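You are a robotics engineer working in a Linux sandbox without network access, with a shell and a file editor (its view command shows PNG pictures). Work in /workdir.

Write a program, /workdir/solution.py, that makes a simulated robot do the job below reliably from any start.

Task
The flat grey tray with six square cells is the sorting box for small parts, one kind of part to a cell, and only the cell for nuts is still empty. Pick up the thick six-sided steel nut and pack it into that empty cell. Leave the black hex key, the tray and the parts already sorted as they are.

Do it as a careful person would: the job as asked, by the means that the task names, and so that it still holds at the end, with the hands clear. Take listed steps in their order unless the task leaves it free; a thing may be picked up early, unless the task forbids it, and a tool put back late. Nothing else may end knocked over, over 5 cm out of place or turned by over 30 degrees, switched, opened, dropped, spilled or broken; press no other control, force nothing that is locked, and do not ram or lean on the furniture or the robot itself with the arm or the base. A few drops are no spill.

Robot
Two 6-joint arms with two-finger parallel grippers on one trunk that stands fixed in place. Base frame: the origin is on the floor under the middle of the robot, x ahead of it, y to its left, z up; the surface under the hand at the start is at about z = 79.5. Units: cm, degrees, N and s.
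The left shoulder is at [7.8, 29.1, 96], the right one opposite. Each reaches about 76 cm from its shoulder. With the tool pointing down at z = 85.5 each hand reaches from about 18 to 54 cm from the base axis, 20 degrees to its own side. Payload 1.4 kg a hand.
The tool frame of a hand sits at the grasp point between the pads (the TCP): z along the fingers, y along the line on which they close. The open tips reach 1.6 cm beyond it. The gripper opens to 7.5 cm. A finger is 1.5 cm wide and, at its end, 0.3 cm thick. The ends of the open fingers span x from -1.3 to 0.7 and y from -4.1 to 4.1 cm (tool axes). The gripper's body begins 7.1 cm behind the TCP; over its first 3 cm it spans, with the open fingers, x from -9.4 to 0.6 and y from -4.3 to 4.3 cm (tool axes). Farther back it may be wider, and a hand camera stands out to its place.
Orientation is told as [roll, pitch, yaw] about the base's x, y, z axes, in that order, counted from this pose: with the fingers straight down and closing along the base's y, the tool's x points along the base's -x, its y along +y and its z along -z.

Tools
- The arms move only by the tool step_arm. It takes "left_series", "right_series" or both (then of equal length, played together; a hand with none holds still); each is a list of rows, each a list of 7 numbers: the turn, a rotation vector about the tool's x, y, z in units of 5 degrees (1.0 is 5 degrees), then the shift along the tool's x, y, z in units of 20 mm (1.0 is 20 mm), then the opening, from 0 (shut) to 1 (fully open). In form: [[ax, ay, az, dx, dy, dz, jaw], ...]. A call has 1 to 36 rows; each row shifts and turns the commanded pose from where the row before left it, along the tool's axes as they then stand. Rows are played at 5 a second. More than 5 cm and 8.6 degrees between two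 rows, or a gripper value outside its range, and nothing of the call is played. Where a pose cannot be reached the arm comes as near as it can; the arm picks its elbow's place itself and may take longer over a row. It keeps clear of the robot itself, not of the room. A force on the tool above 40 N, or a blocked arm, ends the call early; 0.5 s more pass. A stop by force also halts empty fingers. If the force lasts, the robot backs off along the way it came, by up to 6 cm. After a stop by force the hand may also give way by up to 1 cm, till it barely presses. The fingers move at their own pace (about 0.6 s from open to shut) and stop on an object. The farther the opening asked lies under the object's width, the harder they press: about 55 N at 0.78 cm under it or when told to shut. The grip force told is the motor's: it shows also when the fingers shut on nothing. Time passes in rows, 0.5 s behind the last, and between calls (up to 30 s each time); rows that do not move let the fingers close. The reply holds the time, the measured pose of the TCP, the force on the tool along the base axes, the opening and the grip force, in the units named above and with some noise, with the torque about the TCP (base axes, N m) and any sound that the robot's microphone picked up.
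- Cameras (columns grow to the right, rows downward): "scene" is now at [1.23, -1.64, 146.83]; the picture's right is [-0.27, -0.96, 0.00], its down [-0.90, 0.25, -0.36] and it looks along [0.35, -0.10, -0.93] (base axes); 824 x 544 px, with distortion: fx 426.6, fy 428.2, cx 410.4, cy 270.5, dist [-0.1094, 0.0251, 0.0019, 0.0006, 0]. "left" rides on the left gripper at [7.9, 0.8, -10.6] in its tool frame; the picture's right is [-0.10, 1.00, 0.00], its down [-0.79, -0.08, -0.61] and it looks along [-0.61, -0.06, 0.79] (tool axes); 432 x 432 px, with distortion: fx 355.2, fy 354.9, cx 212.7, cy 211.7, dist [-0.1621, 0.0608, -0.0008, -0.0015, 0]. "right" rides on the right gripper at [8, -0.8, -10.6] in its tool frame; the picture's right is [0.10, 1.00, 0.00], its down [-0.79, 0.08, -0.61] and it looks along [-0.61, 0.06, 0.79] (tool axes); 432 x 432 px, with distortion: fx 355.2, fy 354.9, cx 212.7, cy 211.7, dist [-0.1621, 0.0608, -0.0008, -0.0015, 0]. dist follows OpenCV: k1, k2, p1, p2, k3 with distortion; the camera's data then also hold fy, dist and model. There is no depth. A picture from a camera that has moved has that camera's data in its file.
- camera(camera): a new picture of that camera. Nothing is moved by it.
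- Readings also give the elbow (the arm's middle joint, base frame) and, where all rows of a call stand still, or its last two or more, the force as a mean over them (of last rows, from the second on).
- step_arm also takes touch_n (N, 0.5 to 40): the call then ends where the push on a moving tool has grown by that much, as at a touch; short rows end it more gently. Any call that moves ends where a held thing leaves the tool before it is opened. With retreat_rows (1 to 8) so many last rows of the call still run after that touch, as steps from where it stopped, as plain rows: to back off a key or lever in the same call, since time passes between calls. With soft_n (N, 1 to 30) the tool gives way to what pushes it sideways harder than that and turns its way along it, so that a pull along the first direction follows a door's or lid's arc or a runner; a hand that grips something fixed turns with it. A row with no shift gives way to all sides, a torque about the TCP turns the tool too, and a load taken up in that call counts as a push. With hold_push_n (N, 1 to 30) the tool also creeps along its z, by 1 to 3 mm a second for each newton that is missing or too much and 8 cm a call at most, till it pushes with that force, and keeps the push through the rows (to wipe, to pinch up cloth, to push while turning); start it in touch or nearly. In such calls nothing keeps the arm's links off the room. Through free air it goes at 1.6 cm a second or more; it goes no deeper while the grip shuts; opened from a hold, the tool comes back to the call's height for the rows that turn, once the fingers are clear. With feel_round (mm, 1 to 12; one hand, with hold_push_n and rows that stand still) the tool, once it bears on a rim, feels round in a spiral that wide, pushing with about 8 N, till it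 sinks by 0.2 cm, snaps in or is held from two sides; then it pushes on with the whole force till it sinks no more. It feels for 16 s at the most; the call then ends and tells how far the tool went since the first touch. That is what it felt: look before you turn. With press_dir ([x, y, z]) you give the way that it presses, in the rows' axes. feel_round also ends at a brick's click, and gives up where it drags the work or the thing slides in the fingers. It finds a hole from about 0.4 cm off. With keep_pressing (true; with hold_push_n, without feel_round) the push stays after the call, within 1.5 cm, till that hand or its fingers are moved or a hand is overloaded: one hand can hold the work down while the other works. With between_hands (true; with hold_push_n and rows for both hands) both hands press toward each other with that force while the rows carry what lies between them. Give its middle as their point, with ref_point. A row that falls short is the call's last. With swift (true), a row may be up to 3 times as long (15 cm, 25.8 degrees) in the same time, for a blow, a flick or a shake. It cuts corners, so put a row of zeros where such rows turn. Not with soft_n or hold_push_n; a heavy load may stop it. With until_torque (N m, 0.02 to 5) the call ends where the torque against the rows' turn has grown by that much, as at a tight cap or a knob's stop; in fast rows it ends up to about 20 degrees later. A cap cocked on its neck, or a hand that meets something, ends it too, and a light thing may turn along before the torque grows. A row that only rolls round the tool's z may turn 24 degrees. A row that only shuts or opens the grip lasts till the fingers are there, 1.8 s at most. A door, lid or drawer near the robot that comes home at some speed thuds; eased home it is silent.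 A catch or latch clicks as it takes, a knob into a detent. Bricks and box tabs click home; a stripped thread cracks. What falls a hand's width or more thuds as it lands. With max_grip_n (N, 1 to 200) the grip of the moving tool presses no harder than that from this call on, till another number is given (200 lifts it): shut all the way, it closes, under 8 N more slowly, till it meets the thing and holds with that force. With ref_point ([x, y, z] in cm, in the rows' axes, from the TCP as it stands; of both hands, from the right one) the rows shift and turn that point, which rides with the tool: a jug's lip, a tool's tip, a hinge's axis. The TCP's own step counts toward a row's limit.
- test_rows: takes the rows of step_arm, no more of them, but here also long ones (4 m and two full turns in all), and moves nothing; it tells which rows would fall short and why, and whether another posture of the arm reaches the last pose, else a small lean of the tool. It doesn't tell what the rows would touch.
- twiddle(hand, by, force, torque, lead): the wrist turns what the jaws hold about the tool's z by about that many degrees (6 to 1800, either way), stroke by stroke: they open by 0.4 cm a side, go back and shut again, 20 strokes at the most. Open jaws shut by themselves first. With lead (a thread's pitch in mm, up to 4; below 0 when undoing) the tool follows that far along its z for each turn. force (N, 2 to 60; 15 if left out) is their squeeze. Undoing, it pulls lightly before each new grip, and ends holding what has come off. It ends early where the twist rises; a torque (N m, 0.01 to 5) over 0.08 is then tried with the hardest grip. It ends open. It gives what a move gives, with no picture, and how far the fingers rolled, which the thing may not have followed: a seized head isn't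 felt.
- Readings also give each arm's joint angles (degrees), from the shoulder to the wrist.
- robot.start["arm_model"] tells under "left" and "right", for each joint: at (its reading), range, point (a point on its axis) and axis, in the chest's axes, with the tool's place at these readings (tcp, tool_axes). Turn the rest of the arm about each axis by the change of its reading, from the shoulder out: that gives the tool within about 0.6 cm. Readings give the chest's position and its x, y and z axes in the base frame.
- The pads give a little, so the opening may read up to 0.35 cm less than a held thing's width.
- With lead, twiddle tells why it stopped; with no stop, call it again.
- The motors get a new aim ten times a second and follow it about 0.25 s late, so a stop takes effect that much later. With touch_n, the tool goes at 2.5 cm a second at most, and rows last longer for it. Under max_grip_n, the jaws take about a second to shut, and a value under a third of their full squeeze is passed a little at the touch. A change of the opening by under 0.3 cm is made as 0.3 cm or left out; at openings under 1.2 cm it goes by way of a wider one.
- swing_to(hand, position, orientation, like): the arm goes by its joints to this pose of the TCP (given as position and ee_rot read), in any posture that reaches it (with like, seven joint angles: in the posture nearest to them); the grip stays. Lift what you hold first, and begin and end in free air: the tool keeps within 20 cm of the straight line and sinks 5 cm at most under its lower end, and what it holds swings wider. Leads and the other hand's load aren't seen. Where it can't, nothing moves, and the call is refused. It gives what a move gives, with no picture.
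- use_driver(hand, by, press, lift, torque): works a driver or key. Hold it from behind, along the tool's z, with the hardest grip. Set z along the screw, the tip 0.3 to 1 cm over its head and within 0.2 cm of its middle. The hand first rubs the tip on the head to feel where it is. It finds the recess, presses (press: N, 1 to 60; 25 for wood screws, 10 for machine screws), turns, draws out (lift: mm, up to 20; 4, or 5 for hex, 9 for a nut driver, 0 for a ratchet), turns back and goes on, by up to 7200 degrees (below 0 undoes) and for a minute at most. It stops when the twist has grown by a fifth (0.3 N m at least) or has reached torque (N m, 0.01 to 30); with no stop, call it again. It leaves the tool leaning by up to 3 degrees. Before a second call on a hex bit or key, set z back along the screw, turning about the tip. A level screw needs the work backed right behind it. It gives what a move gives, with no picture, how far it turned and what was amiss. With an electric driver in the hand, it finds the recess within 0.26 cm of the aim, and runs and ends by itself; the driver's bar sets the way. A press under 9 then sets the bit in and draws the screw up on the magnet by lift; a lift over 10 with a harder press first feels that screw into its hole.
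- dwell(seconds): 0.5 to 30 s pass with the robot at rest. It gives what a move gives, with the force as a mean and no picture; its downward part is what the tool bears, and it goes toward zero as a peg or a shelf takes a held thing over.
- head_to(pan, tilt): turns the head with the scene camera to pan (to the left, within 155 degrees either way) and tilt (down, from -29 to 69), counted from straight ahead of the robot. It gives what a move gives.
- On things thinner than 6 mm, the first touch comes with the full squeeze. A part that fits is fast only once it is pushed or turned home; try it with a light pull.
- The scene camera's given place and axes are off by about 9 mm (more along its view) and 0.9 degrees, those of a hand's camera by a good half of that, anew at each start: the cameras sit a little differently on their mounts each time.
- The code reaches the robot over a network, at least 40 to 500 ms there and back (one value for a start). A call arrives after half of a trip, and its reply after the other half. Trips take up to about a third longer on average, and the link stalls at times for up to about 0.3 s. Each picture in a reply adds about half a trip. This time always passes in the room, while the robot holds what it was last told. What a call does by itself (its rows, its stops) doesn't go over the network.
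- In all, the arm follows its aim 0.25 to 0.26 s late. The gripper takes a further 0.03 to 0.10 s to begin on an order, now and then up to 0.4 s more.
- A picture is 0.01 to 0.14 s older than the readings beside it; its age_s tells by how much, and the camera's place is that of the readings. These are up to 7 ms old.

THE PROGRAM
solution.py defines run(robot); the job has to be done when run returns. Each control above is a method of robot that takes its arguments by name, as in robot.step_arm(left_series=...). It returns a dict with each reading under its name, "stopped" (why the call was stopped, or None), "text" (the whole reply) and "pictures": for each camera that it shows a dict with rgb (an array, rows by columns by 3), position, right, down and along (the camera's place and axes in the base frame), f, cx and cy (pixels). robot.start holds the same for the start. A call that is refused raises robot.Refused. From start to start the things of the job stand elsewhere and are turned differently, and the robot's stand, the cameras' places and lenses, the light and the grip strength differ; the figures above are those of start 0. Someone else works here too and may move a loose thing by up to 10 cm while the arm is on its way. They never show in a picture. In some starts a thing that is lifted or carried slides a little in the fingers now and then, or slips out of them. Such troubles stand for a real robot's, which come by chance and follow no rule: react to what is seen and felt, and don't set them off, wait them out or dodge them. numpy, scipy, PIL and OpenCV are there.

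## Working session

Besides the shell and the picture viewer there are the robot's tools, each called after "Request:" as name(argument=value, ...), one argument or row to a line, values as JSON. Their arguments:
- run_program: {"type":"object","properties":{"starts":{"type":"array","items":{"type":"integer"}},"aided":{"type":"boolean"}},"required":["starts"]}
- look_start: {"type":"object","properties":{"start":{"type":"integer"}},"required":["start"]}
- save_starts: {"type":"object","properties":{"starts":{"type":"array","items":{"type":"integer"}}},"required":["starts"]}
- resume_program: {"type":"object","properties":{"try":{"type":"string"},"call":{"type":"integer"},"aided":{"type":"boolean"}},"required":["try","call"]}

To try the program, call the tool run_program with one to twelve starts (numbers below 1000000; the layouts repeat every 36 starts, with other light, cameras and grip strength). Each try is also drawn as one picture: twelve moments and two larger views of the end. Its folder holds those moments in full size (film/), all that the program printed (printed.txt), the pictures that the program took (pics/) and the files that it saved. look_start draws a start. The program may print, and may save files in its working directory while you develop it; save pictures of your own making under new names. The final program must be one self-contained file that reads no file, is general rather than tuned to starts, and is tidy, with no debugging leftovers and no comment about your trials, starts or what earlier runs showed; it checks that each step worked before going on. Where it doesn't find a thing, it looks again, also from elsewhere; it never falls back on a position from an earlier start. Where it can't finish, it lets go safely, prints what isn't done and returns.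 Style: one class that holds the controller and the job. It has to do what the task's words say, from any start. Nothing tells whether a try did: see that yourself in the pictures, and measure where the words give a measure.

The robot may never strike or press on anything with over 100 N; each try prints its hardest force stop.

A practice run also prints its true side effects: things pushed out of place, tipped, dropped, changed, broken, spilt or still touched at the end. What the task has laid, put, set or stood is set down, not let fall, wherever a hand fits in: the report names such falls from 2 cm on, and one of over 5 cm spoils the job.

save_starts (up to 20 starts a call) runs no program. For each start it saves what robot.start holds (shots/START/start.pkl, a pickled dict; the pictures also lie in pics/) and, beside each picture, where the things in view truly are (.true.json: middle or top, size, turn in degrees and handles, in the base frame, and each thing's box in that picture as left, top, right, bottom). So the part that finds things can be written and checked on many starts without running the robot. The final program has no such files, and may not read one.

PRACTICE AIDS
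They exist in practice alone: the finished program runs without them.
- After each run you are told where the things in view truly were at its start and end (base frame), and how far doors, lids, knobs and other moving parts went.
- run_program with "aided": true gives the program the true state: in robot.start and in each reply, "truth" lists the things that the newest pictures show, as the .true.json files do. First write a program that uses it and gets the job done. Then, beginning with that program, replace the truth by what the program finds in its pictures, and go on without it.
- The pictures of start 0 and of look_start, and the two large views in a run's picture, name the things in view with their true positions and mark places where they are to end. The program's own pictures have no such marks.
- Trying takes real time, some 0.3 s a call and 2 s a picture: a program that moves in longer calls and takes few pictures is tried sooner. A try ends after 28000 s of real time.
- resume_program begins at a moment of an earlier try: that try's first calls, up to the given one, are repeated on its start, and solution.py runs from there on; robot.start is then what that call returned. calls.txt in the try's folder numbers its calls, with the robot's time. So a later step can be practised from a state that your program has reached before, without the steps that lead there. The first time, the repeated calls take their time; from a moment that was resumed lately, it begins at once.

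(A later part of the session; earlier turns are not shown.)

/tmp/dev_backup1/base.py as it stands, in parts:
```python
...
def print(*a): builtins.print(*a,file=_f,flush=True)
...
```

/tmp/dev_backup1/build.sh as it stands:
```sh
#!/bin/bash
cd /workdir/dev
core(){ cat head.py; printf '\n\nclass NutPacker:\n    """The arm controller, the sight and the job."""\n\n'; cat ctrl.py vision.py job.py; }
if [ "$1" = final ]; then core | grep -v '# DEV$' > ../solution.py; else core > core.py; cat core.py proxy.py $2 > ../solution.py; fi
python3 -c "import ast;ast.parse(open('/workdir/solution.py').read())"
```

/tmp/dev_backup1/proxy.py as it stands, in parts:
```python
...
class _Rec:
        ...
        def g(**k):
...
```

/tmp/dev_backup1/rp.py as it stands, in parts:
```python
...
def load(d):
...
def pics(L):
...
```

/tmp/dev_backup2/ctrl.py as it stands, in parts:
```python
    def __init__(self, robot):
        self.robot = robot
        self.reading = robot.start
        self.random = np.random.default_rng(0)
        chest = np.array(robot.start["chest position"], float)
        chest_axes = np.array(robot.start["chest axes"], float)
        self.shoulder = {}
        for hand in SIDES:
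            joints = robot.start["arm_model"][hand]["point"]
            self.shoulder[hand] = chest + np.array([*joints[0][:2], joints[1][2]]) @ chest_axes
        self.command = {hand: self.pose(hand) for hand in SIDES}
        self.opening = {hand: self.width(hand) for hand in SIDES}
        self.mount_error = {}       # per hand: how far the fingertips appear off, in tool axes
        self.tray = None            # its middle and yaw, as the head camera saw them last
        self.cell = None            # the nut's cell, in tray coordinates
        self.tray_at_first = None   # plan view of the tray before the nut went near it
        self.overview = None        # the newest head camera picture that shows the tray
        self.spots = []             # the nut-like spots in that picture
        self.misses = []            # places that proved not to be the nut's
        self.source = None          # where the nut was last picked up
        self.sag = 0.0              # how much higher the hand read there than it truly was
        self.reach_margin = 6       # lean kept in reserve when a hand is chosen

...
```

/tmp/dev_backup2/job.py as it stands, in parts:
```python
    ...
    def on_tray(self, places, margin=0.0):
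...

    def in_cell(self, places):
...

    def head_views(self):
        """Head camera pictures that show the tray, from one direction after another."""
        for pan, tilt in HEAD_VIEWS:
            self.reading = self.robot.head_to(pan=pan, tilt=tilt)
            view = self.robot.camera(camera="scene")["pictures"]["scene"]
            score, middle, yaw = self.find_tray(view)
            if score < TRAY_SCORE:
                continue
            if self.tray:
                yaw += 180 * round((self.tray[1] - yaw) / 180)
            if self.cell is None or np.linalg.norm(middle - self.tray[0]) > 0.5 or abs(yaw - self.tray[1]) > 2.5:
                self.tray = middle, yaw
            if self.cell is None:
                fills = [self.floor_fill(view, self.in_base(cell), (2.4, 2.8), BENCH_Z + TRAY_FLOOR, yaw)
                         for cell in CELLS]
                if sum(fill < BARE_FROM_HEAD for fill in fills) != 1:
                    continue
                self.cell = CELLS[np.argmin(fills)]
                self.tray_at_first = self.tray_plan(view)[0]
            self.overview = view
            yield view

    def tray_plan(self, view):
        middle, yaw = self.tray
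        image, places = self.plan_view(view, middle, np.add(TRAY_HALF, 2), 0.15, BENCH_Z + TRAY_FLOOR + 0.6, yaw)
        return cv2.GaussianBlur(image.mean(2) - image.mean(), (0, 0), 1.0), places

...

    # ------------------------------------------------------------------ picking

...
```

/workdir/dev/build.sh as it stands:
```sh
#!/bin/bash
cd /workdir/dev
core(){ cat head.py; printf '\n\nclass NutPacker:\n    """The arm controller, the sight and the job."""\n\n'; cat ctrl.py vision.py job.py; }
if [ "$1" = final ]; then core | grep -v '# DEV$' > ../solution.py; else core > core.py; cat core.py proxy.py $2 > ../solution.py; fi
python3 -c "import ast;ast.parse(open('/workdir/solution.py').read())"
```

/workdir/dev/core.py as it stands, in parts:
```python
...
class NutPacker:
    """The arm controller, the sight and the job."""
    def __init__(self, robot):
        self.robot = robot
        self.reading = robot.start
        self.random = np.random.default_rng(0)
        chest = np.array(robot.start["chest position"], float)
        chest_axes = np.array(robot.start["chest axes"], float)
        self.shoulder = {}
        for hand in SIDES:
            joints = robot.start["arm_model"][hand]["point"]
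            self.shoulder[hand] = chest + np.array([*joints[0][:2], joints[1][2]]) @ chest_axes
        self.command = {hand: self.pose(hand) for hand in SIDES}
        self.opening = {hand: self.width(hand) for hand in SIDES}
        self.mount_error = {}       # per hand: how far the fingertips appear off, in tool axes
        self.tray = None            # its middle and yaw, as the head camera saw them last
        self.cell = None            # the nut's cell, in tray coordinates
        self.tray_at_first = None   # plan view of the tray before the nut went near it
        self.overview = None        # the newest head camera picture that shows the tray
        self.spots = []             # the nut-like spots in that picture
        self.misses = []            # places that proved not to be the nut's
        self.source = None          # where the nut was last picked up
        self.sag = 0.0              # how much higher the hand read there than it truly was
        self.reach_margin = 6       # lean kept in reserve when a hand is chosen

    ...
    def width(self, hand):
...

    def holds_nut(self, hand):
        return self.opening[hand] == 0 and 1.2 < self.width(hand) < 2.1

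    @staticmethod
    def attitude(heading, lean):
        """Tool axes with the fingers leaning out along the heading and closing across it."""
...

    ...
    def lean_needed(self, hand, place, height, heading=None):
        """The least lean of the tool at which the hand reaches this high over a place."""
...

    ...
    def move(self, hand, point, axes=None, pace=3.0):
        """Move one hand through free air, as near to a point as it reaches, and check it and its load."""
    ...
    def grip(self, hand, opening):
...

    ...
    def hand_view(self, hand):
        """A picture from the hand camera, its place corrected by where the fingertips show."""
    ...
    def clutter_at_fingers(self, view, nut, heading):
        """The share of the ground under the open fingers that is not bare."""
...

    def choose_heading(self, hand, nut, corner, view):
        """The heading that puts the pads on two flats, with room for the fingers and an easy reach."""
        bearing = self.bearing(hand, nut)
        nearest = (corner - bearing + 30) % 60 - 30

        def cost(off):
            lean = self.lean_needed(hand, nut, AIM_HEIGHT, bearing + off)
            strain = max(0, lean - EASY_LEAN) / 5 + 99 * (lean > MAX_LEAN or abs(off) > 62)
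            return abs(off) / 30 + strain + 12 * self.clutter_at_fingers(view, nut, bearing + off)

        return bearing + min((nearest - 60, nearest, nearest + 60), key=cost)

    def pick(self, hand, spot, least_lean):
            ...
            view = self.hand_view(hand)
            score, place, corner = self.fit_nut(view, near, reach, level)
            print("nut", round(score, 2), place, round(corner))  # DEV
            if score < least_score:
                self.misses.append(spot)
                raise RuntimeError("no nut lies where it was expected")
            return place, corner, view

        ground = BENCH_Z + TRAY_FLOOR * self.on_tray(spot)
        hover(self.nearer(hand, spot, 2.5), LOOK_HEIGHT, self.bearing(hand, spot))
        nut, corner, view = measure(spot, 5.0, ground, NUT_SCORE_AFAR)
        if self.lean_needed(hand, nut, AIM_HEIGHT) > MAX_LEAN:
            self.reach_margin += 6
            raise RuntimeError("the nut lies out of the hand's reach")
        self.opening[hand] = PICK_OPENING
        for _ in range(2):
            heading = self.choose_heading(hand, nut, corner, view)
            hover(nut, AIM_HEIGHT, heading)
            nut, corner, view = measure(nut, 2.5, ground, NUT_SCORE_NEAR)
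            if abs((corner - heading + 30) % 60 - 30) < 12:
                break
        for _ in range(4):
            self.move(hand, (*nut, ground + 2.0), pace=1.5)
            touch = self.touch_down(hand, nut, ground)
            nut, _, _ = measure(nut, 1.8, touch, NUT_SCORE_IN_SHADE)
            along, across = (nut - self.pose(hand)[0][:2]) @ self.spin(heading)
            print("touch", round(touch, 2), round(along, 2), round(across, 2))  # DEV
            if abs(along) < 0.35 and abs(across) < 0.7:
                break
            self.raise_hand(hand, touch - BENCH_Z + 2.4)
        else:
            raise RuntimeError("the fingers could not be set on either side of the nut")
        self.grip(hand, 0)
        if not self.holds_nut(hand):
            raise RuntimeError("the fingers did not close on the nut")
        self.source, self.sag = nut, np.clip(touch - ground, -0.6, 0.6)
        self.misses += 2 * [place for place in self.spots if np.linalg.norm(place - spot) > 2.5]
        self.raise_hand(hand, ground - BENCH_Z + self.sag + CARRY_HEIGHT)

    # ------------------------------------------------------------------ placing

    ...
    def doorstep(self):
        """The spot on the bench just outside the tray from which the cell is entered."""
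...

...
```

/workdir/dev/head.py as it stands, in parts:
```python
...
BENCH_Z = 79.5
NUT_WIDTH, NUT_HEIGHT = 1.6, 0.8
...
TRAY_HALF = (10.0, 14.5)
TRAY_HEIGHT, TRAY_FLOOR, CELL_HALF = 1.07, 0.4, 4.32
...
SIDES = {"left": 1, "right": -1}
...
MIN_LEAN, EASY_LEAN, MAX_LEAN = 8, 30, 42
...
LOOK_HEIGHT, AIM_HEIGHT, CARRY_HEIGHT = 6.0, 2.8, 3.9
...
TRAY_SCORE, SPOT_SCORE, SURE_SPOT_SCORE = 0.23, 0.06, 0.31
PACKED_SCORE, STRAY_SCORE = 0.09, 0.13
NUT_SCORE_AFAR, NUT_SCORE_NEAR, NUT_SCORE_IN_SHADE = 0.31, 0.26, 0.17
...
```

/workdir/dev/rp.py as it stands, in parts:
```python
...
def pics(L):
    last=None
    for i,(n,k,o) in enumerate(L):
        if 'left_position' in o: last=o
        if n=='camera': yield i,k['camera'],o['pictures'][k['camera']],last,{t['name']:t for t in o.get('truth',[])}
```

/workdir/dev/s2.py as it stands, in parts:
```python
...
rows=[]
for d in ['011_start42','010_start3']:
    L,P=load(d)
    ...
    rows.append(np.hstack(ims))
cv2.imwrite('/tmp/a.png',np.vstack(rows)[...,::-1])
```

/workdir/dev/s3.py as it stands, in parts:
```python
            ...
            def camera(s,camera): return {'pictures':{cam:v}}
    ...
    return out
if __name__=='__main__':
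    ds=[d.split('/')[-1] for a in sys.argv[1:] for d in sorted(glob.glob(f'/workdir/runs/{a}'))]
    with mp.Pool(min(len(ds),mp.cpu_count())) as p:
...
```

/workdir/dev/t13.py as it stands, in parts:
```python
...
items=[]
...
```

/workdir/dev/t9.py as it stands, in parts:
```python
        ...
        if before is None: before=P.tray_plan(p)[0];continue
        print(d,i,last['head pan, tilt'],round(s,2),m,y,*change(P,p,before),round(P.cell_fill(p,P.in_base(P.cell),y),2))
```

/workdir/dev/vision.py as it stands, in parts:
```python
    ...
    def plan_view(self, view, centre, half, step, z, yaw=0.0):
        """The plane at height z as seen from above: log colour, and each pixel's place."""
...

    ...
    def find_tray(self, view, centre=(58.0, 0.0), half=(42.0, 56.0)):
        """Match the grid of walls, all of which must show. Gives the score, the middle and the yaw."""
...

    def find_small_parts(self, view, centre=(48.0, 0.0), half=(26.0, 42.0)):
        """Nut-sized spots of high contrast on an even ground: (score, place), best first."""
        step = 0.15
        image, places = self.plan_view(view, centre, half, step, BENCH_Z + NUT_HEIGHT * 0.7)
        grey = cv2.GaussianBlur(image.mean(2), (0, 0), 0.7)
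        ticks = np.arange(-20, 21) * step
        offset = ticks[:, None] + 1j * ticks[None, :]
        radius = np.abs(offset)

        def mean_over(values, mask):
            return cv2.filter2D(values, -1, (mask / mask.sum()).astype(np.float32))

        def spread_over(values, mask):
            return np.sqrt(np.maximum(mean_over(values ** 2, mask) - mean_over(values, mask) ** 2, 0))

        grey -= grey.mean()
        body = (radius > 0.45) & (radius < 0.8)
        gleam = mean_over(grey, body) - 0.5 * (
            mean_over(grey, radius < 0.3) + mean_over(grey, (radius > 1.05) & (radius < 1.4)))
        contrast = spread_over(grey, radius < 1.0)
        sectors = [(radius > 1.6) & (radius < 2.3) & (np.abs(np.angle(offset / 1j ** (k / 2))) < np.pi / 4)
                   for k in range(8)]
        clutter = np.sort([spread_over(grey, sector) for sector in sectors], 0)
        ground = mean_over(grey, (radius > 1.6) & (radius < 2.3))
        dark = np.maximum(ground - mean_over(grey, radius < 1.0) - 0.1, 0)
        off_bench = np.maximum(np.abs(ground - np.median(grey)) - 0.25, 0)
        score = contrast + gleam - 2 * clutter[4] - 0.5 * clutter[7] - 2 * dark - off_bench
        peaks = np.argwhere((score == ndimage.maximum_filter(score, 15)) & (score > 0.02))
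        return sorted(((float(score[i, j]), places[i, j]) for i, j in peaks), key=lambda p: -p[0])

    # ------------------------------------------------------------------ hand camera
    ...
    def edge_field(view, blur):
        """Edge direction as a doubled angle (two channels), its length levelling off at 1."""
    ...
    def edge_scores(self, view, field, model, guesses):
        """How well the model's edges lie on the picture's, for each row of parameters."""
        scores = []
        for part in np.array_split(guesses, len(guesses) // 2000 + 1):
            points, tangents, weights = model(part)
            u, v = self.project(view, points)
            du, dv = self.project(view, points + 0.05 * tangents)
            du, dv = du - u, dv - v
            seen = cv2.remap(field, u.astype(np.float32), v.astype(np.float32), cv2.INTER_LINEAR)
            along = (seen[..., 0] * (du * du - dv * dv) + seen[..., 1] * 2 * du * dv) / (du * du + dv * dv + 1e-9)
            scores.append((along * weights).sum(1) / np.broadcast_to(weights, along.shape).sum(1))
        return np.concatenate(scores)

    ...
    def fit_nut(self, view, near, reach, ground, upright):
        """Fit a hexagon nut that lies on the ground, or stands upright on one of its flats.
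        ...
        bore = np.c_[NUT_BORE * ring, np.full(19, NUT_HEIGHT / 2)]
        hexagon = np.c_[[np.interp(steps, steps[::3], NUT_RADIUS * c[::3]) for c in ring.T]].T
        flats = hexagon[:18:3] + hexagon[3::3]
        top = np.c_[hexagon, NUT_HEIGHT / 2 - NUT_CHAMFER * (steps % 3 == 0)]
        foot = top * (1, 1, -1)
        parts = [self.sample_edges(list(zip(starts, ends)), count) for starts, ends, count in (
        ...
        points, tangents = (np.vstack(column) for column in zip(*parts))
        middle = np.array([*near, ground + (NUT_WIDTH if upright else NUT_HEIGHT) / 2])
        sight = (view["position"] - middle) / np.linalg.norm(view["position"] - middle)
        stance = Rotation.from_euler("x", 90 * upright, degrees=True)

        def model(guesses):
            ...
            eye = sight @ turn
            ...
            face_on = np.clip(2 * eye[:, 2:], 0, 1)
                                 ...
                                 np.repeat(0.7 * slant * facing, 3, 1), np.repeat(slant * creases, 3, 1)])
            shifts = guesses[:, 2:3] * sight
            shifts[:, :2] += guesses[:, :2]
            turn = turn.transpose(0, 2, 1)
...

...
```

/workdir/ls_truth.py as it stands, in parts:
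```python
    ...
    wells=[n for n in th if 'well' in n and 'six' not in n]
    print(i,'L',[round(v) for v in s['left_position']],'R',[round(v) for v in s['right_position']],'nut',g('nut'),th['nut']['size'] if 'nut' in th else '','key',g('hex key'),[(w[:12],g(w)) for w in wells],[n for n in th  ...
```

```bash
cd /workdir/dev; cat > s4.py <<'E'
from rp import *
def short(view,length):
    f=core.NutPacker.edge_field(view,0);g=cv2.GaussianBlur(f,(0,0),1.5)
    ang=0.5*np.arctan2(g[...,1],g[...,0]);unit=g/(np.linalg.norm(g,axis=2,keepdims=True)+1e-6)
    yy,xx=np.indices(ang.shape,np.float32)
    cont=0
    for sign in(-1,1):
        c=[(cv2.remap(g,xx+sign*l*np.cos(ang),yy+sign*l*np.sin(ang),cv2.INTER_LINEAR)*unit).sum(2) for l in (length/2,length)]
        cont=np.maximum(cont,np.minimum(*c))
    return f,f*np.clip(1-cont/0.25,0,1)[...,None]
ims=[]
for d,ii in [('011_start42',(58,69,90)),('010_start3',(49,60,73))]:
    L,P=load(d)
    for i,cam,v,last,tr in pics(L):
        if i in ii:
            a,b=short(v,50)
            ims.append(np.hstack([np.linalg.norm(x,axis=2)*255 for x in(a,b)]).clip(0,255).astype(np.uint8))
cv2.imwrite('/tmp/a.png',np.vstack([np.hstack(ims[i:i+2]) for i in range(0,len(ims),2)]))
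E
python3 s4.py
```

```text
(no output)
```

View /tmp/a.png

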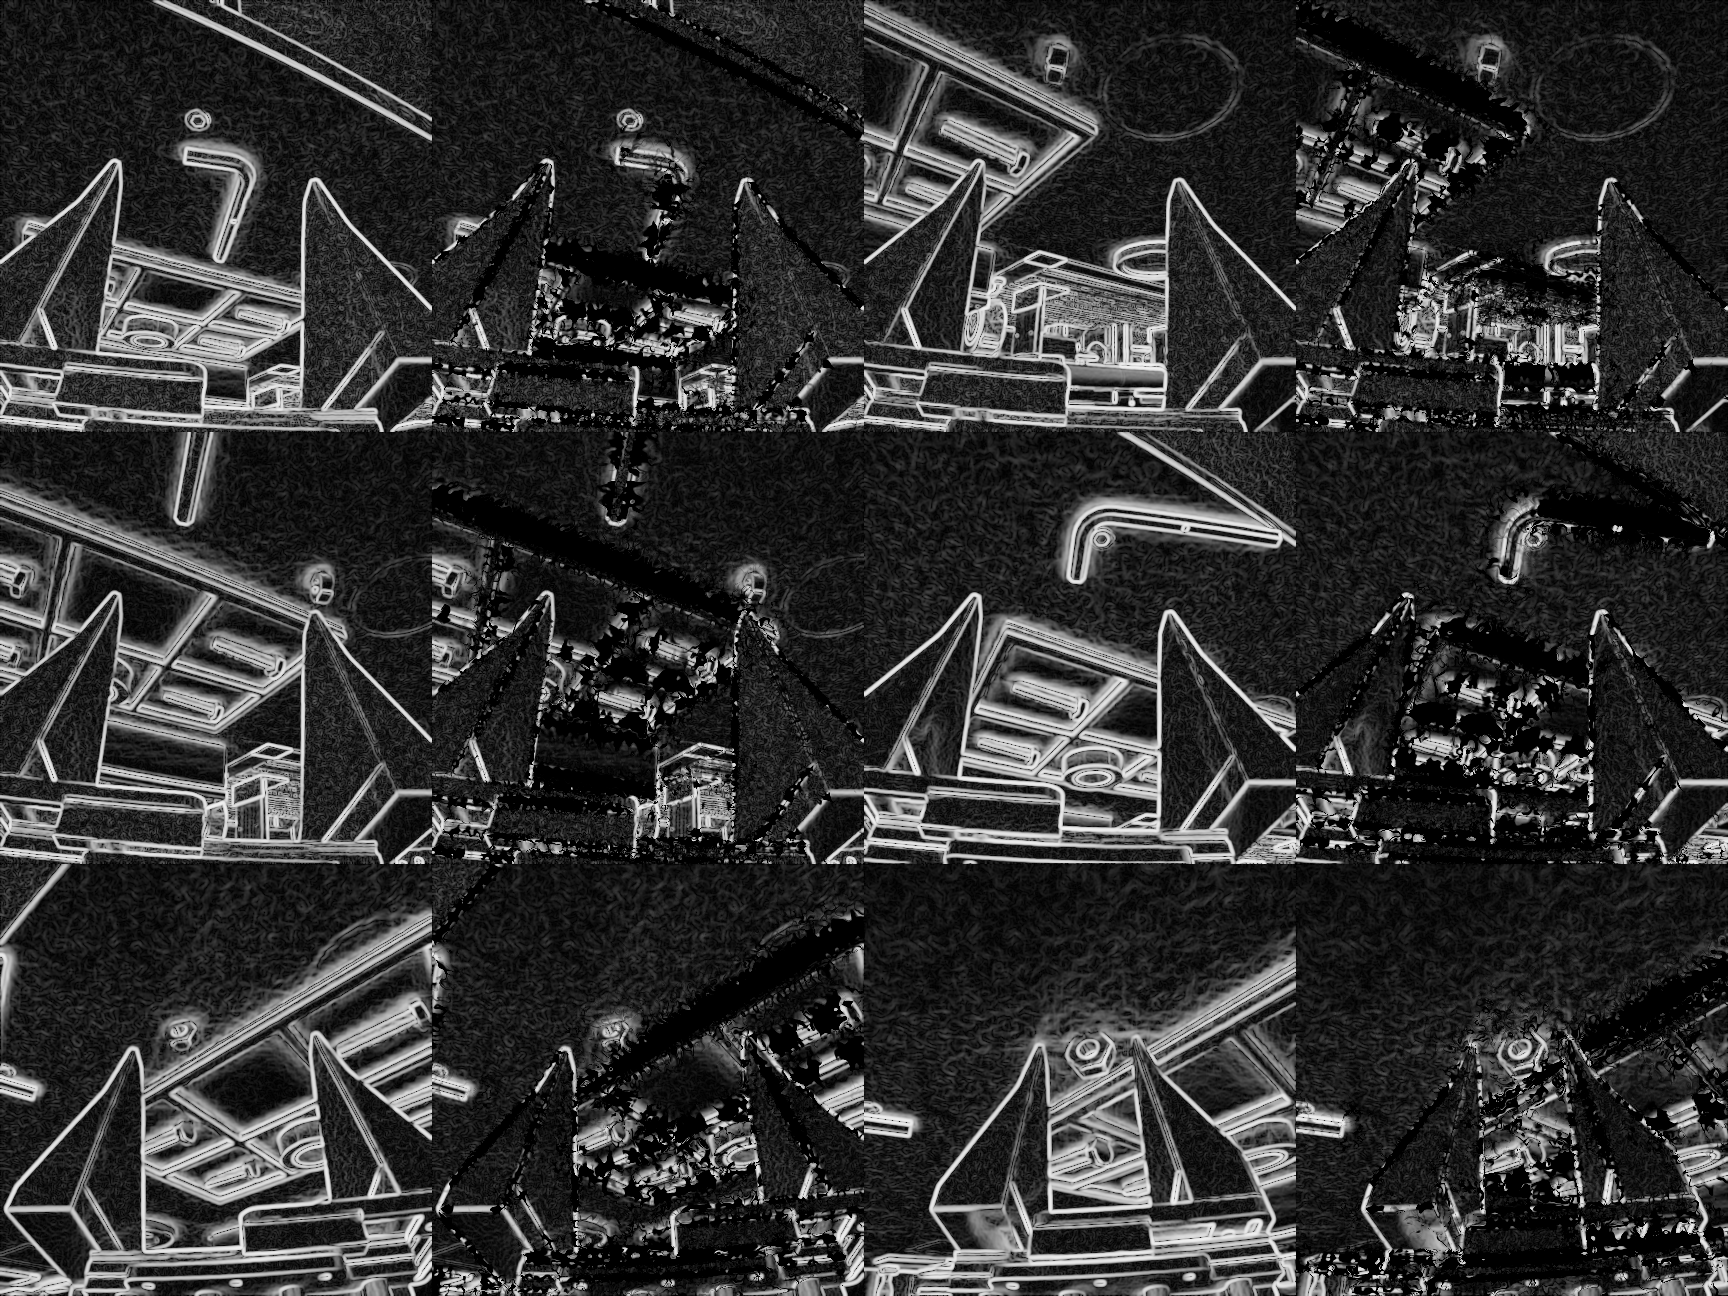

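```bash
cd /workdir/dev; python3 - <<'E'
s=open('vision.py').read()
s=s.replace("""            scores.append((along * weights).sum(1) / np.broadcast_to(weights, along.shape).sum(1))
""","""            along = np.where(weights < 0, np.maximum(along, 0), along)
            scores.append((along * weights).sum(1) / np.maximum(weights, 0).sum(-1))
""")
s=s.replace('''        """How well the model's edges lie on the picture's, for each row of parameters."""''','''        """How well the model's edges lie on the picture's, for each row of parameters.

        A negative weight marks a point where no edge may be.
        """''')
s=s.replace("""        middle = np.array([*near, ground + (NUT_WIDTH if upright else NUT_HEIGHT) / 2])
""","""        if upright:     # edge-on it looks like a piece of any bar, so its edges must not run on
            points = np.vstack([points, points[::3] + 1.9 * tangents[::3], points[::3] - 1.9 * tangents[::3]])
            tangents = np.vstack([tangents, tangents[::3], tangents[::3]])
        middle = np.array([*near, ground + (NUT_WIDTH if upright else NUT_HEIGHT) / 2])
""")
s=s.replace("""            shifts = guesses[:, 2:3] * sight
""","""            if upright:
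                weights = np.hstack([weights, np.tile(-1.5 * weights[:, ::3], 2)])
            shifts = guesses[:, 2:3] * sight
""")
open('vision.py','w').write(s)
E
./build.sh dev;OMP_NUM_THREADS=1 OPENBLAS_NUM_THREADS=1 python3 s3.py 011_start42 010_start3 010_start33 010_start34
```

```text
011_start42 5 h7.4 old 0.48 flat 0.48 d0.00 yaw0 up 0.34 [51.64  4.68] 125 | true [51.1, 5.6, 79.9] tilt 0 yaw 15 t 0.4 1.6
011_start42 7 h3.5 old 0.45 flat 0.44 d0.01 yaw0 up 0.31 [51.63  4.62] 105 | true [51.1, 5.6, 79.9] tilt 0 yaw 15 t 0.2 0.5
011_start42 18 h0.3 old 0.48 flat 0.48 d0.04 yaw0 up 0.26 [52.24  6.42] 25 | true [51.1, 5.6, 79.9] tilt 0 yaw 15 t 0.1 0.3
011_start42 34 h6.1 old 0.41 flat 0.41 d0.00 yaw0 up 0.24 [28.09 -9.04] 27 | true [52.3, -1.2, 80.3] tilt 90 yaw 21 t 0.4 1.6
011_start42 36 h2.9 old 0.19 flat 0.19 d0.00 yaw0 up 0.26 [24.64 -1.57] 13 | true [52.3, -1.2, 80.3] tilt 90 yaw 21 t 0.2 0.5
011_start42 58 h6.1 old 0.26 flat 0.26 d0.01 yaw-0 up 0.25 [ 45.21 -20.86] 22 | true [52.3, -1.2, 80.3] tilt 90 yaw 21 t 0.4 1.4
011_start42 69 h6.7 old 0.23 flat 0.23 d0.00 yaw0 up 0.35 [50.81 -3.06] 23 | true [52.3, -1.2, 80.3] tilt 90 yaw 21 t 0.4 1.5
011_start42 90 h6.6 old 0.23 flat 0.23 d0.01 yaw-0 up 0.25 [50.23 -3.62] 8 | true [52.3, -1.2, 80.3] tilt 90 yaw 21 t 0.4 1.4
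011_start42 101 h6.5 old 0.24 flat 0.24 d0.01 yaw-2 up 0.33 [50.82 -3.05] 24 | true [52.3, -1.2, 80.3] tilt 90 yaw 21 t 0.4 1.5
010_start3 5 h6.3 old 0.48 flat 0.48 d0.02 yaw-0 up 0.32 [44.57  3.31] 25 | true [44.2, 4.9, 79.9] tilt 0 yaw 144 t 0.4 1.6
010_start3 7 h3.1 old 0.50 flat 0.50 d0.03 yaw-0 up 0.33 [44.32  3.4 ] 43 | true [44.2, 4.9, 79.9] tilt 0 yaw 144 t 0.2 0.5
010_start3 17 h0.7 old 0.33 flat 0.33 d0.01 yaw0 up 0.26 [44.19  3.65] 39 | true [44.2, 4.9, 79.9] tilt 0 yaw 144 t 0.1 0.3
010_start3 28 h0.7 old 0.39 flat 0.39 d0.02 yaw-0 up 0.28 [44.45  3.67] 58 | true [44.2, 4.9, 79.9] tilt 0 yaw 144 t 0.1 0.3
010_start3 33 h4.7 old 0.01 flat 0.01 d0.03 yaw1 up -0.00 [ 40.93 -16.38] 122 | true [58.5, 0.8, 83.4] tilt 21 yaw 149 t 0.4 1.6
010_start3 49 h6.3 old 0.25 flat 0.25 d0.03 yaw0 up 0.26 [56.43  0.78] 35 | true [51.2, -0.3, 80.3] tilt 90 yaw 64 t 0.4 1.5
010_start3 60 h6.2 old 0.35 flat 0.35 d0.01 yaw-0 up 0.29 [51.62 -1.79] 52 | true [51.2, -0.3, 80.3] tilt 90 yaw 64 t 0.4 1.5
010_start3 62 h3.4 old 0.31 flat 0.31 d0.04 yaw0 up 0.32 [51.61 -1.46] 67 | true [51.2, -0.3, 80.3] tilt 90 yaw 64 t 0.2 0.5
010_start3 64 h3.1 old 0.30 flat 0.30 d0.01 yaw0 up 0.36 [51.62 -1.41] 67 | true [51.2, -0.3, 80.3] tilt 90 yaw 64 t 0.2 0.5
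010_start3 73 h1.1 old 0.35 flat 0.34 d0.01 yaw1 up 0.52 [51.63 -1.38] 66 | true [51.2, -0.3, 80.3] tilt 90 yaw 64 t 0.1 0.3
010_start33 5 h6.2 old 0.55 flat 0.55 d0.02 yaw-0 up 0.33 [41.23 14.86] 30 | true [40.9, 15.5, 79.9] tilt 0 yaw 64 t 0.5 1.5
010_start33 7 h3.0 old 0.57 flat 0.57 d0.02 yaw0 up 0.32 [40.46 15.16] 180 | true [40.9, 15.5, 79.9] tilt 0 yaw 64 t 0.2 0.5
010_start33 17 h0.5 old 0.42 flat 0.42 d0.06 yaw-5 up 0.28 [42.43 13.59] 173 | true [40.9, 15.5, 79.9] tilt 0 yaw 64 t 0.1 0.3
010_start34 5 h6.3 old 0.57 flat 0.56 d0.01 yaw0 up 0.31 [45.74 14.54] 167 | true [46.6, 14.0, 79.9] tilt 0 yaw 160 t 0.4 1.4
010_start34 7 h3.1 old 0.54 flat 0.54 d0.01 yaw0 up 0.29 [46.59 14.2 ] 83 | true [46.6, 14.0, 79.9] tilt 0 yaw 160 t 0.2 0.5
010_start34 18 h0.2 old 0.42 flat 0.42 d0.01 yaw0 up 0.26 [46.75 14.25] 65 | true [46.6, 14.0, 79.9] tilt 0 yaw 160 t 0.2 0.3
010_start34 37 h6.1 old 0.64 flat 0.64 d0.01 yaw-0 up 0.37 [46.89 -7.06] 13 | true [47.5, -6.5, 79.9] tilt 0 yaw 141 t 0.4 1.5
010_start34 39 h3.0 old 0.59 flat 0.59 d0.02 yaw0 up 0.30 [46.89 -6.91] 19 | true [47.5, -6.5, 79.9] tilt 0 yaw 141 t 0.2 0.5
010_start34 49 h0.4 old 0.65 flat 0.65 d0.02 yaw-0 up 0.36 [47.73 -6.4 ] 119 | true [47.5, -6.5, 79.9] tilt 0 yaw 141 t 0.2 0.3
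```

```bash
cd /workdir/dev; python3 - <<'E'
s=open('job.py').read()
a=s.index('    def tray_plan(');b=s.index('    # ------------------------------------------------------------------ picking')
new='''    def work_plan(self, view):
        """Plan view of the tray and the bench round it: log brightness, and each pixel's place."""
        middle, yaw = self.tray
        image, places = self.plan_view(view, middle, np.add(TRAY_HALF, 20), 0.15, BENCH_Z + TRAY_FLOOR + 0.6, yaw)
        return cv2.GaussianBlur(image.mean(2) - image[self.on_tray(places, 2)].mean(), (0, 0), 1.0), places

    def changes(self, view):
        """Nut-sized things that have turned up in and round the tray since the first look: (score, place)."""
        now, places = self.work_plan(view)
        before = self.first_plan
        match = cv2.matchTemplate(now[120:-120, 120:-120], before[130:-130, 130:-130], cv2.TM_CCOEFF_NORMED)
        shift = 10 - np.array(np.unravel_index(match.argmax(), match.shape))
        now, places = np.roll(now, shift, (0, 1)), np.roll(places, shift, (0, 1))
        in_tray = np.maximum(now - ndimage.maximum_filter(before, 3), ndimage.minimum_filter(before, 3) - now)
        on_bench = ndimage.minimum_filter(before, 5) - now
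        change = np.where(self.on_tray(places, 0.3), in_tray, on_bench)
        change = cv2.GaussianBlur(np.maximum(change, 0), (0, 0), 3.7)
        peaks = (change == ndimage.maximum_filter(change, 15)) & (change > 0.05) & self.on_tray(places, 16)
        peaks &= ndimage.uniform_filter(now, 11) > -0.8
        return list(zip(change[peaks].tolist(), places[peaks]))

    def survey(self):
        """Look from the head for the tray, its empty cell and the nut. Gives the nut's likeliest place."""
        spots = []
        for view in self.head_views():
            found = [(score, place) for score, place in self.find_small_parts(view)
                     if score > SPOT_SCORE and not self.on_tray(place)]
            self.spots = [place for _, place in found]
            print("spots", [(round(a, 2), b) for a, b in found[:3]])  # DEV
            if self.source is not None:
                changes = sorted(self.changes(view), key=lambda change: -change[0])
                print("changes", [(round(a, 2), b) for a, b in changes[:3]])  # DEV
                for score, place in changes:
                    if score > PACKED_SCORE and self.in_cell(place):
                        return place
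                found += [(2 * score, place) for score, place in changes if score > STRAY_SCORE]
            spots += [(score * 0.6 ** sum(np.linalg.norm(place - miss) < 2 for miss in self.misses), place)
                      for score, place in found if place[0] < self.tray[0][0] + TRAY_HALF[0]]
            if any(score > SURE_SPOT_SCORE for score, _ in spots):
                break
        if not spots:
            raise RuntimeError("the tray's empty cell was not found" if self.cell is None else "the nut was not found")
        return max(spots, key=lambda spot: spot[0])[1]

'''
s=s[:a]+new+s[b:]
s=s.replace("self.tray_at_first = self.tray_plan(view)[0]","self.first_plan = self.work_plan(view)[0]")
open('job.py','w').write(s)
s=open('ctrl.py').read()
s=s.replace("self.tray_at_first = None   # plan view of the tray before the nut went near it","self.first_plan = None      # plan view of the tray and the bench before anything was touched")
open('ctrl.py','w').write(s)
E
./build.sh dev
cat > s5.py <<'E'
from rp import *
import multiprocessing as mp
cv2.setNumThreads(1)
def one(d):
    L,P=load(d);out=[]
    sc=[(i,v,tr,last) for i,cam,v,last,tr in pics(L) if cam=='scene']
    s,m,y=P.find_tray(sc[0][1]);P.tray=m,y;P.first_plan=P.work_plan(sc[0][1])[0]
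    off=m-np.array([t for k,t in sc[0][2].items() if 'tray' in k or 'box' in k][0]['centre'][:2]) if 0 else 0
    for i,v,tr,last in sc[1:13]:
        if abs(last['left_position'][0]-22)>3 or abs(last['right_position'][0]-22)>3: continue
        ch=sorted(P.changes(v),key=lambda c:-c[0]);n=tr.get('nut')
        if not n: continue
        c=np.array(n['centre'][:2])
        t=[x for x in ch if np.linalg.norm(x[1]-c)<3.2];f=[x for x in ch if np.linalg.norm(x[1]-c)>=3.2]
        out.append((d,i,last['head pan, tilt'],c,n['tilt'],bool(P.on_tray(c)),t[0][0] if t else 0,f[0] if f else (0,c*0)))
    return out
if __name__=='__main__':
    ds=[d.split('/')[-1] for a in sys.argv[1:] for d in sorted(glob.glob(f'/workdir/runs/{a}'))]
    with mp.Pool(2) as p: A=[x for o in p.imap(one,ds) for x in o]
    plain=[a for a in A if a[5] and a[7][0]<0.08]
    print('plain',len(plain),np.sort([a[6] for a in plain]))
    for a in A:
        if not(a[5] and a[7][0]<0.08): print(*a[:6],f'true {a[6]:.2f} false {a[7][0]:.2f}',a[7][1])
E
OMP_NUM_THREADS=1 OPENBLAS_NUM_THREADS=1 python3 s5.py '007*' '008*' '009*' '010*' '011*'
```

```text
plain 49 [0.19 0.21 0.23 0.23 0.23 0.24 0.24 0.24 0.24 0.25 0.25 0.25 0.26 0.26 0.26 0.26 0.26 0.27 0.27 0.27 0.27 0.28 0.28 0.28 0.28 0.28 0.28 0.29 0.29 0.29 0.29 0.3  0.3  0.3  0.3  0.32 0.32 0.33 0.33
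 0.34 0.34 0.34 0.34 0.34 0.35 0.36 0.37 0.38 0.39]
007_start0 8 [0.0, 51.9] [39.2 -4.6] 0 False true 0.26 false 0.00 [ 0. -0.]
007_start11 5 [20.1, 56.1] [52.5 -4.2] 0 False true 0.00 false 0.09 [67.66 -9.99]
007_start11 8 [0.0, 52.0] [52.5 -4.2] 0 False true 0.00 false 0.09 [ 85.86 -22.3 ]
007_start11 11 [0.0, 52.0] [52.5 -4.2] 0 False true 0.00 false 0.09 [ 85.86 -22.3 ]
007_start11 14 [0.0, 52.0] [52.5 -4.2] 0 False true 0.00 false 0.10 [ 85.86 -22.3 ]
007_start11 17 [0.0, 52.0] [52.5 -4.2] 0 False true 0.00 false 0.09 [ 85.86 -22.3 ]
007_start11 20 [0.0, 52.0] [52.5 -4.2] 0 False true 0.00 false 0.09 [ 85.86 -22.3 ]
007_start11 23 [0.0, 52.0] [52.5 -4.2] 0 False true 0.00 false 0.10 [ 85.86 -22.3 ]
007_start11 26 [0.0, 52.0] [52.5 -4.2] 0 False true 0.00 false 0.10 [ 85.86 -22.3 ]
007_start6 11 [0.0, 52.0] [51.1  5.6] 0 False true 0.00 false 0.00 [0. 0.]
007_start6 13 [20.0, 55.9] [51.1  5.6] 0 False true 0.00 false 0.10 [ 76.15 -14.7 ]
007_start6 16 [-0.1, 52.0] [51.1  5.6] 0 False true 0.00 false 0.06 [ 76.3  -20.55]
007_start6 19 [-0.1, 52.0] [51.1  5.6] 0 False true 0.00 false 0.05 [ 82.45 -27.9 ]
007_start6 22 [-0.1, 52.0] [51.1  5.6] 0 False true 0.00 false 0.06 [ 76.3  -19.95]
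007_start6 25 [-0.1, 52.0] [51.1  5.6] 0 False true 0.00 false 0.06 [ 76.3 -20.7]
007_start6 28 [-0.1, 52.0] [51.1  5.6] 0 False true 0.00 false 0.06 [ 76.3  -20.55]
007_start7 8 [0.0, 52.1] [44.9 -4.6] 0 False true 0.29 false 0.00 [ 0. -0.]
008_start13 11 [0.0, 52.1] [52.  21.2] 0 False true 0.23 false 0.00 [0. 0.]
008_start15 11 [0.0, 52.0] [44.4 13. ] 0 False true 0.26 false 0.00 [0. 0.]
008_start15 82 [0.0, 52.0] [45.5  5.1] 0 False true 0.17 false 0.05 [53.35 -4.5 ]
008_start6 39 [-0.1, 52.0] [ 60.4 -11. ] 0 True true 0.00 false 0.29 [ 63.7  -11.87]
009_start22 8 [-0.1, 52.0] [47.2 17.2] 0 False true 0.21 false 0.00 [0. 0.]
009_start24 11 [0.0, 51.9] [39.1 14.7] 0 False true 0.17 false 0.00 [0. 0.]
009_start26 11 [0.1, 52.1] [49.3  6.6] 0 False true 0.25 false 0.00 [0. 0.]
009_start27 39 [0.0, 51.9] [45.6  0.1] 0 True true 0.27 false 0.08 [46.03  7.73]
010_start2 72 [0.0, 52.1] [50.4  5.1] 0 True true 0.24 false 0.10 [63.9 16.7]
010_start3 41 [0.1, 51.9] [51.2 -0.3] 90 False true 0.26 false 0.00 [ 0. -0.]
010_start3 43 [20.1, 56.1] [51.2 -0.3] 90 False true 0.32 false 0.07 [69.6  12.85]
010_start3 45 [-19.9, 56.1] [51.2 -0.3] 90 False true 0.28 false 0.06 [ 81.6 -29.9]
010_start3 47 [-0.1, 63.9] [51.2 -0.3] 90 False true 0.31 false 0.18 [39.15  9.4 ]
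010_start3 52 [-0.1, 52.0] [51.2 -0.3] 90 False true 0.26 false 0.08 [ 72.6  -12.05]
010_start3 54 [20.1, 56.0] [51.2 -0.3] 90 False true 0.34 false 0.00 [ 0. -0.]
010_start3 56 [-20.0, 56.0] [51.2 -0.3] 90 False true 0.29 false 0.07 [72.15  4.75]
010_start3 58 [0.0, 63.9] [51.2 -0.3] 90 False true 0.27 false 0.19 [39.15  9.4 ]
010_start34 35 [-0.1, 51.9] [47.5 -6.5] 0 False true 0.27 false 0.00 [ 0. -0.]
010_start4 11 [0.1, 52.1] [43.3 -5. ] 0 False true 0.26 false 0.00 [ 0. -0.]
010_start4 109 [0.1, 52.1] [60.2 -4.1] 0 True true 0.31 false 0.08 [53.75 -7.5 ]
010_start9 5 [20.1, 56.0] [45.6  0.3] 0 False true 0.00 false 0.11 [69.65  6.  ]
011_start42 26 [-0.1, 52.1] [52.3 -1.2] 90 False true 0.24 false 0.00 [ 0. -0.]
011_start42 28 [20.0, 56.0] [52.3 -1.2] 90 False true 0.25 false 0.06 [ 60.3 -14.3]
011_start42 30 [-20.0, 56.0] [52.3 -1.2] 90 False true 0.26 false 0.06 [ 75.  -21.8]
011_start42 32 [0.1, 64.0] [52.3 -1.2] 90 False true 0.22 false 0.06 [90.6  5.8]
011_start42 40 [0.1, 51.9] [52.3 -1.2] 90 False true 0.21 false 0.10 [66.3 -6.2]
011_start42 42 [19.9, 56.1] [52.3 -1.2] 90 False true 0.22 false 0.06 [ 70.2 -19.4]
011_start42 44 [-20.0, 56.1] [52.3 -1.2] 90 False true 0.27 false 0.08 [90.9  -6.95]
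011_start42 46 [-0.1, 64.0] [52.3 -1.2] 90 False true 0.24 false 0.09 [90.6  0.7]
011_start42 50 [0.0, 51.9] [52.3 -1.2] 90 False true 0.23 false 0.06 [70.35 -3.05]
011_start42 52 [19.9, 56.0] [52.3 -1.2] 90 False true 0.23 false 0.06 [ 60.3 -14.3]
011_start42 54 [-20.0, 56.0] [52.3 -1.2] 90 False true 0.28 false 0.09 [91.05 -6.95]
011_start42 56 [0.0, 64.0] [52.3 -1.2] 90 False true 0.22 false 0.11 [65.85 -6.35]
011_start43 11 [0.0, 52.0] [44.4 -4.5] 0 False true 0.21 false 0.00 [ 0. -0.]
011_start47 5 [20.0, 56.0] [52.5 -4.2] 0 False true 0.00 false 0.13 [69.66 -3.16]
011_start47 7 [-20.0, 56.0] [52.5 -4.2] 0 False true 0.00 false 0.17 [91.85 -3.85]
011_start47 51 [-0.1, 52.0] [60.1 -6.3] 0 True true 0.28 false 0.17 [90.82 -2.33]
011_start66 11 [-0.1, 52.0] [38.4 -8.1] 0 False true 0.23 false 0.00 [ 0. -0.]
011_start70 8 [0.1, 52.0] [43.4  6.2] 0 False true 0.22 false 0.00 [0. 0.]
```

```bash
cd /workdir/dev; python3 - <<'E'
s=open('vision.py').read()
s=s.replace("def find_small_parts(self, view, centre=(48.0, 0.0), half=(26.0, 42.0)):","def find_small_parts(self, view, centre=(50.0, 0.0), half=(27.0, 44.0)):")
s=s.replace("""        peaks = np.argwhere((score == ndimage.maximum_filter(score, 15)) & (score > 0.02))
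        return sorted(((float(score[i, j]), places[i, j]) for i, j in peaks), key=lambda p: -p[0])
""","""        peaks = (score == ndimage.maximum_filter(score, 15)) & (score > SPOT_SCORE)
        peaks &= (np.abs(places - centre) < np.subtract(half, 3)).all(2)
        return list(zip(score[peaks].tolist(), places[peaks]))
""")
s=s.replace("on an even ground: (score, place), best first.","on an even ground: (score, place).")
open('vision.py','w').write(s)

s=open('job.py').read()
s=s.replace("""            found = [(score, place) for score, place in self.find_small_parts(view)
                     if score > SPOT_SCORE and not self.on_tray(place)]
""","""            found = [(score, place) for score, place in self.find_small_parts(view) if not self.on_tray(place)]
""")
s=s.replace("""for a, b in found[:3]])  # DEV""","""for a, b in sorted(found, key=lambda f: -f[0])[:3]])  # DEV""")
s=s.replace("""                changes = sorted(self.changes(view), key=lambda change: -change[0])
                print("changes", [(round(a, 2), b) for a, b in changes[:3]])  # DEV""","""                changes = self.changes(view)
                print("changes", *[f"{a:.2f} {b}" for a, b in sorted(changes, key=lambda f: -f[0])[:3]])  # DEV""")
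a=s.index('    def choose_heading(');b=s.index('        ground = BENCH_Z + TRAY_FLOOR * self.on_tray(spot)')
new='''    def grip_turns(self, corner, heading):
        """The least turn from a heading to one at which the pads fit the nut, and the next turns either way."""
        period = 90 if self.upright else 60
        least = (corner - heading + period / 2) % period - period / 2
        return least, least - period, least + period

    def choose_heading(self, hand, nut, corner, view):
        """The heading at which the pads fit the nut, with room for the fingers and an easy reach."""
        def cost(off):
            lean = self.lean_needed(hand, nut, AIM_HEIGHT, bearing + off)
            strain = max(0, lean - EASY_LEAN) / 5 + 99 * (lean > MAX_LEAN or abs(off) > 62)
            return abs(off) / 30 + strain + 12 * self.clutter_at_fingers(view, nut, bearing + off)

        bearing = self.bearing(hand, nut)
        least, *others = self.grip_turns(corner, bearing)
        return bearing + min((np.clip(least, -30, 30), *others), key=cost)

    def pick(self, hand, spot, least_lean):
        """Grip the nut across its flats, or as it stands if a fall has left it upright, and lift it."""
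        def hover(place, height, heading):
            lean = min(MAX_LEAN, max(least_lean, self.lean_needed(hand, place, max(height, CARRY_HEIGHT), heading)))
            self.move(hand, (*place, ground + height), self.attitude(heading, lean))

        def measure(near, reach, level, least_score):
            view = self.hand_view(hand)
            fits = {upright: self.fit_nut(view, near, reach, level, upright) for upright in {False, self.source is not None}}
            self.upright = max(fits, key=lambda upright: fits[upright][0])
            score, place, corner = fits[self.upright]
            print("nut", round(score, 2), place, round(corner), self.upright, [round(f[0], 2) for f in fits.values()])  # DEV
            if score < least_score - 0.06 * self.upright:
                self.misses.append(spot)
                raise RuntimeError("no nut lies where it was expected")
            return place, corner, view

'''
s=s[:a]+new+s[b:]
s=s.replace("if abs((corner - heading + 30) % 60 - 30) < 12:","if abs(self.grip_turns(corner, heading)[0]) < 12:")
s=s.replace("""        self.grip(hand, 0)
        if not self.holds_nut(hand):
            raise RuntimeError("the fingers did not close on the nut")
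        self.source, self.sag = nut, np.clip(touch - ground, -0.6, 0.6)
""","""        self.source, self.sag = nut, np.clip(touch - ground, -0.6, 0.6)
        self.grip(hand, 0)
        if not self.holds_nut(hand):
            raise RuntimeError("the fingers did not close on the nut")
""")
open('job.py','w').write(s)

s=open('ctrl.py').read()
s=s.replace("""        return self.opening[hand] == 0 and 1.2 < self.width(hand) < 2.1
""","""        thinnest = NUT_HEIGHT if self.upright else NUT_WIDTH
        return self.opening[hand] == 0 and thinnest - 0.4 < self.width(hand) < 2.1
""")
s=s.replace("""        self.source = None          # where the nut was last picked up
""","""        self.upright = False        # whether the nut was last seen standing on a flat
        self.source = None          # where the nut was last gripped
""")
open('ctrl.py','w').write(s)
s=open('head.py').read()
s=s.replace("PACKED_SCORE, STRAY_SCORE = 0.09, 0.13","PACKED_SCORE, STRAY_SCORE = 0.11, 0.13")
open('head.py','w').write(s)
E
./build.sh dev; grep -n "upright" core.py | wc -l
```

```text
16
```

Request:
resume_program(
  try="011_start42",
  call=21,
  aided=true,
)

```text
start 42: the program ran to its end; ended at 221 s after 110 calls; force stops 0; side effects: none; picture: runs/012_start42/film.png
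truly, at the start (base frame, cm): nut middle [51.1, 5.6, 79.9], turned -165.0 degrees; middle front tray well top [60.3, -10.9, 79.8], turned -90.0 degrees; hex key middle [47.5, -13.4, 79.9], turned -165.0 degrees; bolt middle [60.2, -20.1, 80.8], turned -90.0 degrees; bolt middle [60.3, -1.5, 80.8], turned -90.0 degrees; six-well puck tray middle [65.0, -10.9, 80.1], turned -90.0 degrees; insulating tape middle [69.8, -10.9, 80.8], turned -90.0 degrees; puck carrier middle [69.5, 24.0, 80.1], turned -90.0 degrees; bolt middle [69.8, -20.1, 80.8], turned -90.0 degrees; bolt middle [69.8, -1.7, 80.8], turned -90.0 degrees
truly, at the end (base frame, cm): nut middle [52.3, -1.2, 80.3], turned -159.0 degrees; middle front tray well top [60.3, -10.9, 79.8], turned -90.0 degrees; hex key middle [47.5, -13.4, 79.9], turned -165.0 degrees
truly, parts that move: start button slides from 0 (shut) to 4 (open) mm: -0 at the start, -0 to -0 on the way, -0 at the end; stop button slides from 0 (shut) to 4 (open) mm: -0 at the start, -0 to -0 on the way, -0 at the end; reset button slides from 0 (shut) to 4 (open) mm: -0 at the start, -0 to -0 on the way, -0 at the end; read button slides from 0 (shut) to 4 (open) mm: -0 at the start, -0 to -0 on the way, -0 at the end; direction switch turns from -30 (shut) to 30 (open) degrees: -30 at the start, -30 to -30 on the way, -30 at the end; camera hold switch turns from -30 (shut) to 30 (open) degrees: -30 at the start, -30 to -30 on the way, -30 at the end; jog button slides from 0 (shut) to 4 (open) mm: -0 at the start, -0 to -0 on the way, -0 at the end; zero button slides from 0 (shut) to 4 (open) mm: -0 at the start, -0 to -0 on the way, -0 at the end
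```

```bash
cd /workdir/dev; cat > faults2.py <<'E'

# ---- fault injection for development: drop the nut till it stands on a flat
_r2=run
ATTEMPTS=12
def run(robot):
    P=NutPacker;state={'n':0,'stood':False}
    oldplace,oldpick=P.place,P.pick
    def pick(self,hand,spot,least):
        t=[t for t in self.robot.camera(camera='scene')['truth'] if t['name']=='nut'][0]
        print('TRUE',t['centre'],t['tilt'],t['yaw'])
        if t['tilt']>60 and t['tilt']<120: state['stood']=True
        state['drop']=not state['stood'] and state['n']<6
        oldpick(self,hand,spot,42 if state['drop'] else least)
    def place(self,hand):
        if not state['drop']: return oldplace(self,hand)
        state['n']+=1
        p=self.source.copy()
        d=self.doorstep()
        p[0]=np.clip(p[0],d[0]-8,d[0]-1)
        lean=self.lean_needed(hand,p,4.5)
        b=self.bearing(hand,p)
        roll=Rotation.from_rotvec(np.radians(40)*SIDES[hand]*np.array([np.cos(np.radians(b)),np.sin(np.radians(b)),0])).as_matrix()
        self.move(hand,(*p,BENCH_Z+5),self.attitude(b,lean+4))
        self.move(hand,(*p,BENCH_Z+3.6),roll@self.attitude(b,lean+4))
        self.robot.step_arm(**{hand+'_series':[[0]*6+[0.4]]*3})
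        self.opening[hand]=3.0
        raise RuntimeError('injected drop')
    P.pick,P.place=pick,place
    _r2(robot)
E
./build.sh dev faults2.py
```

```text
(no output)
```

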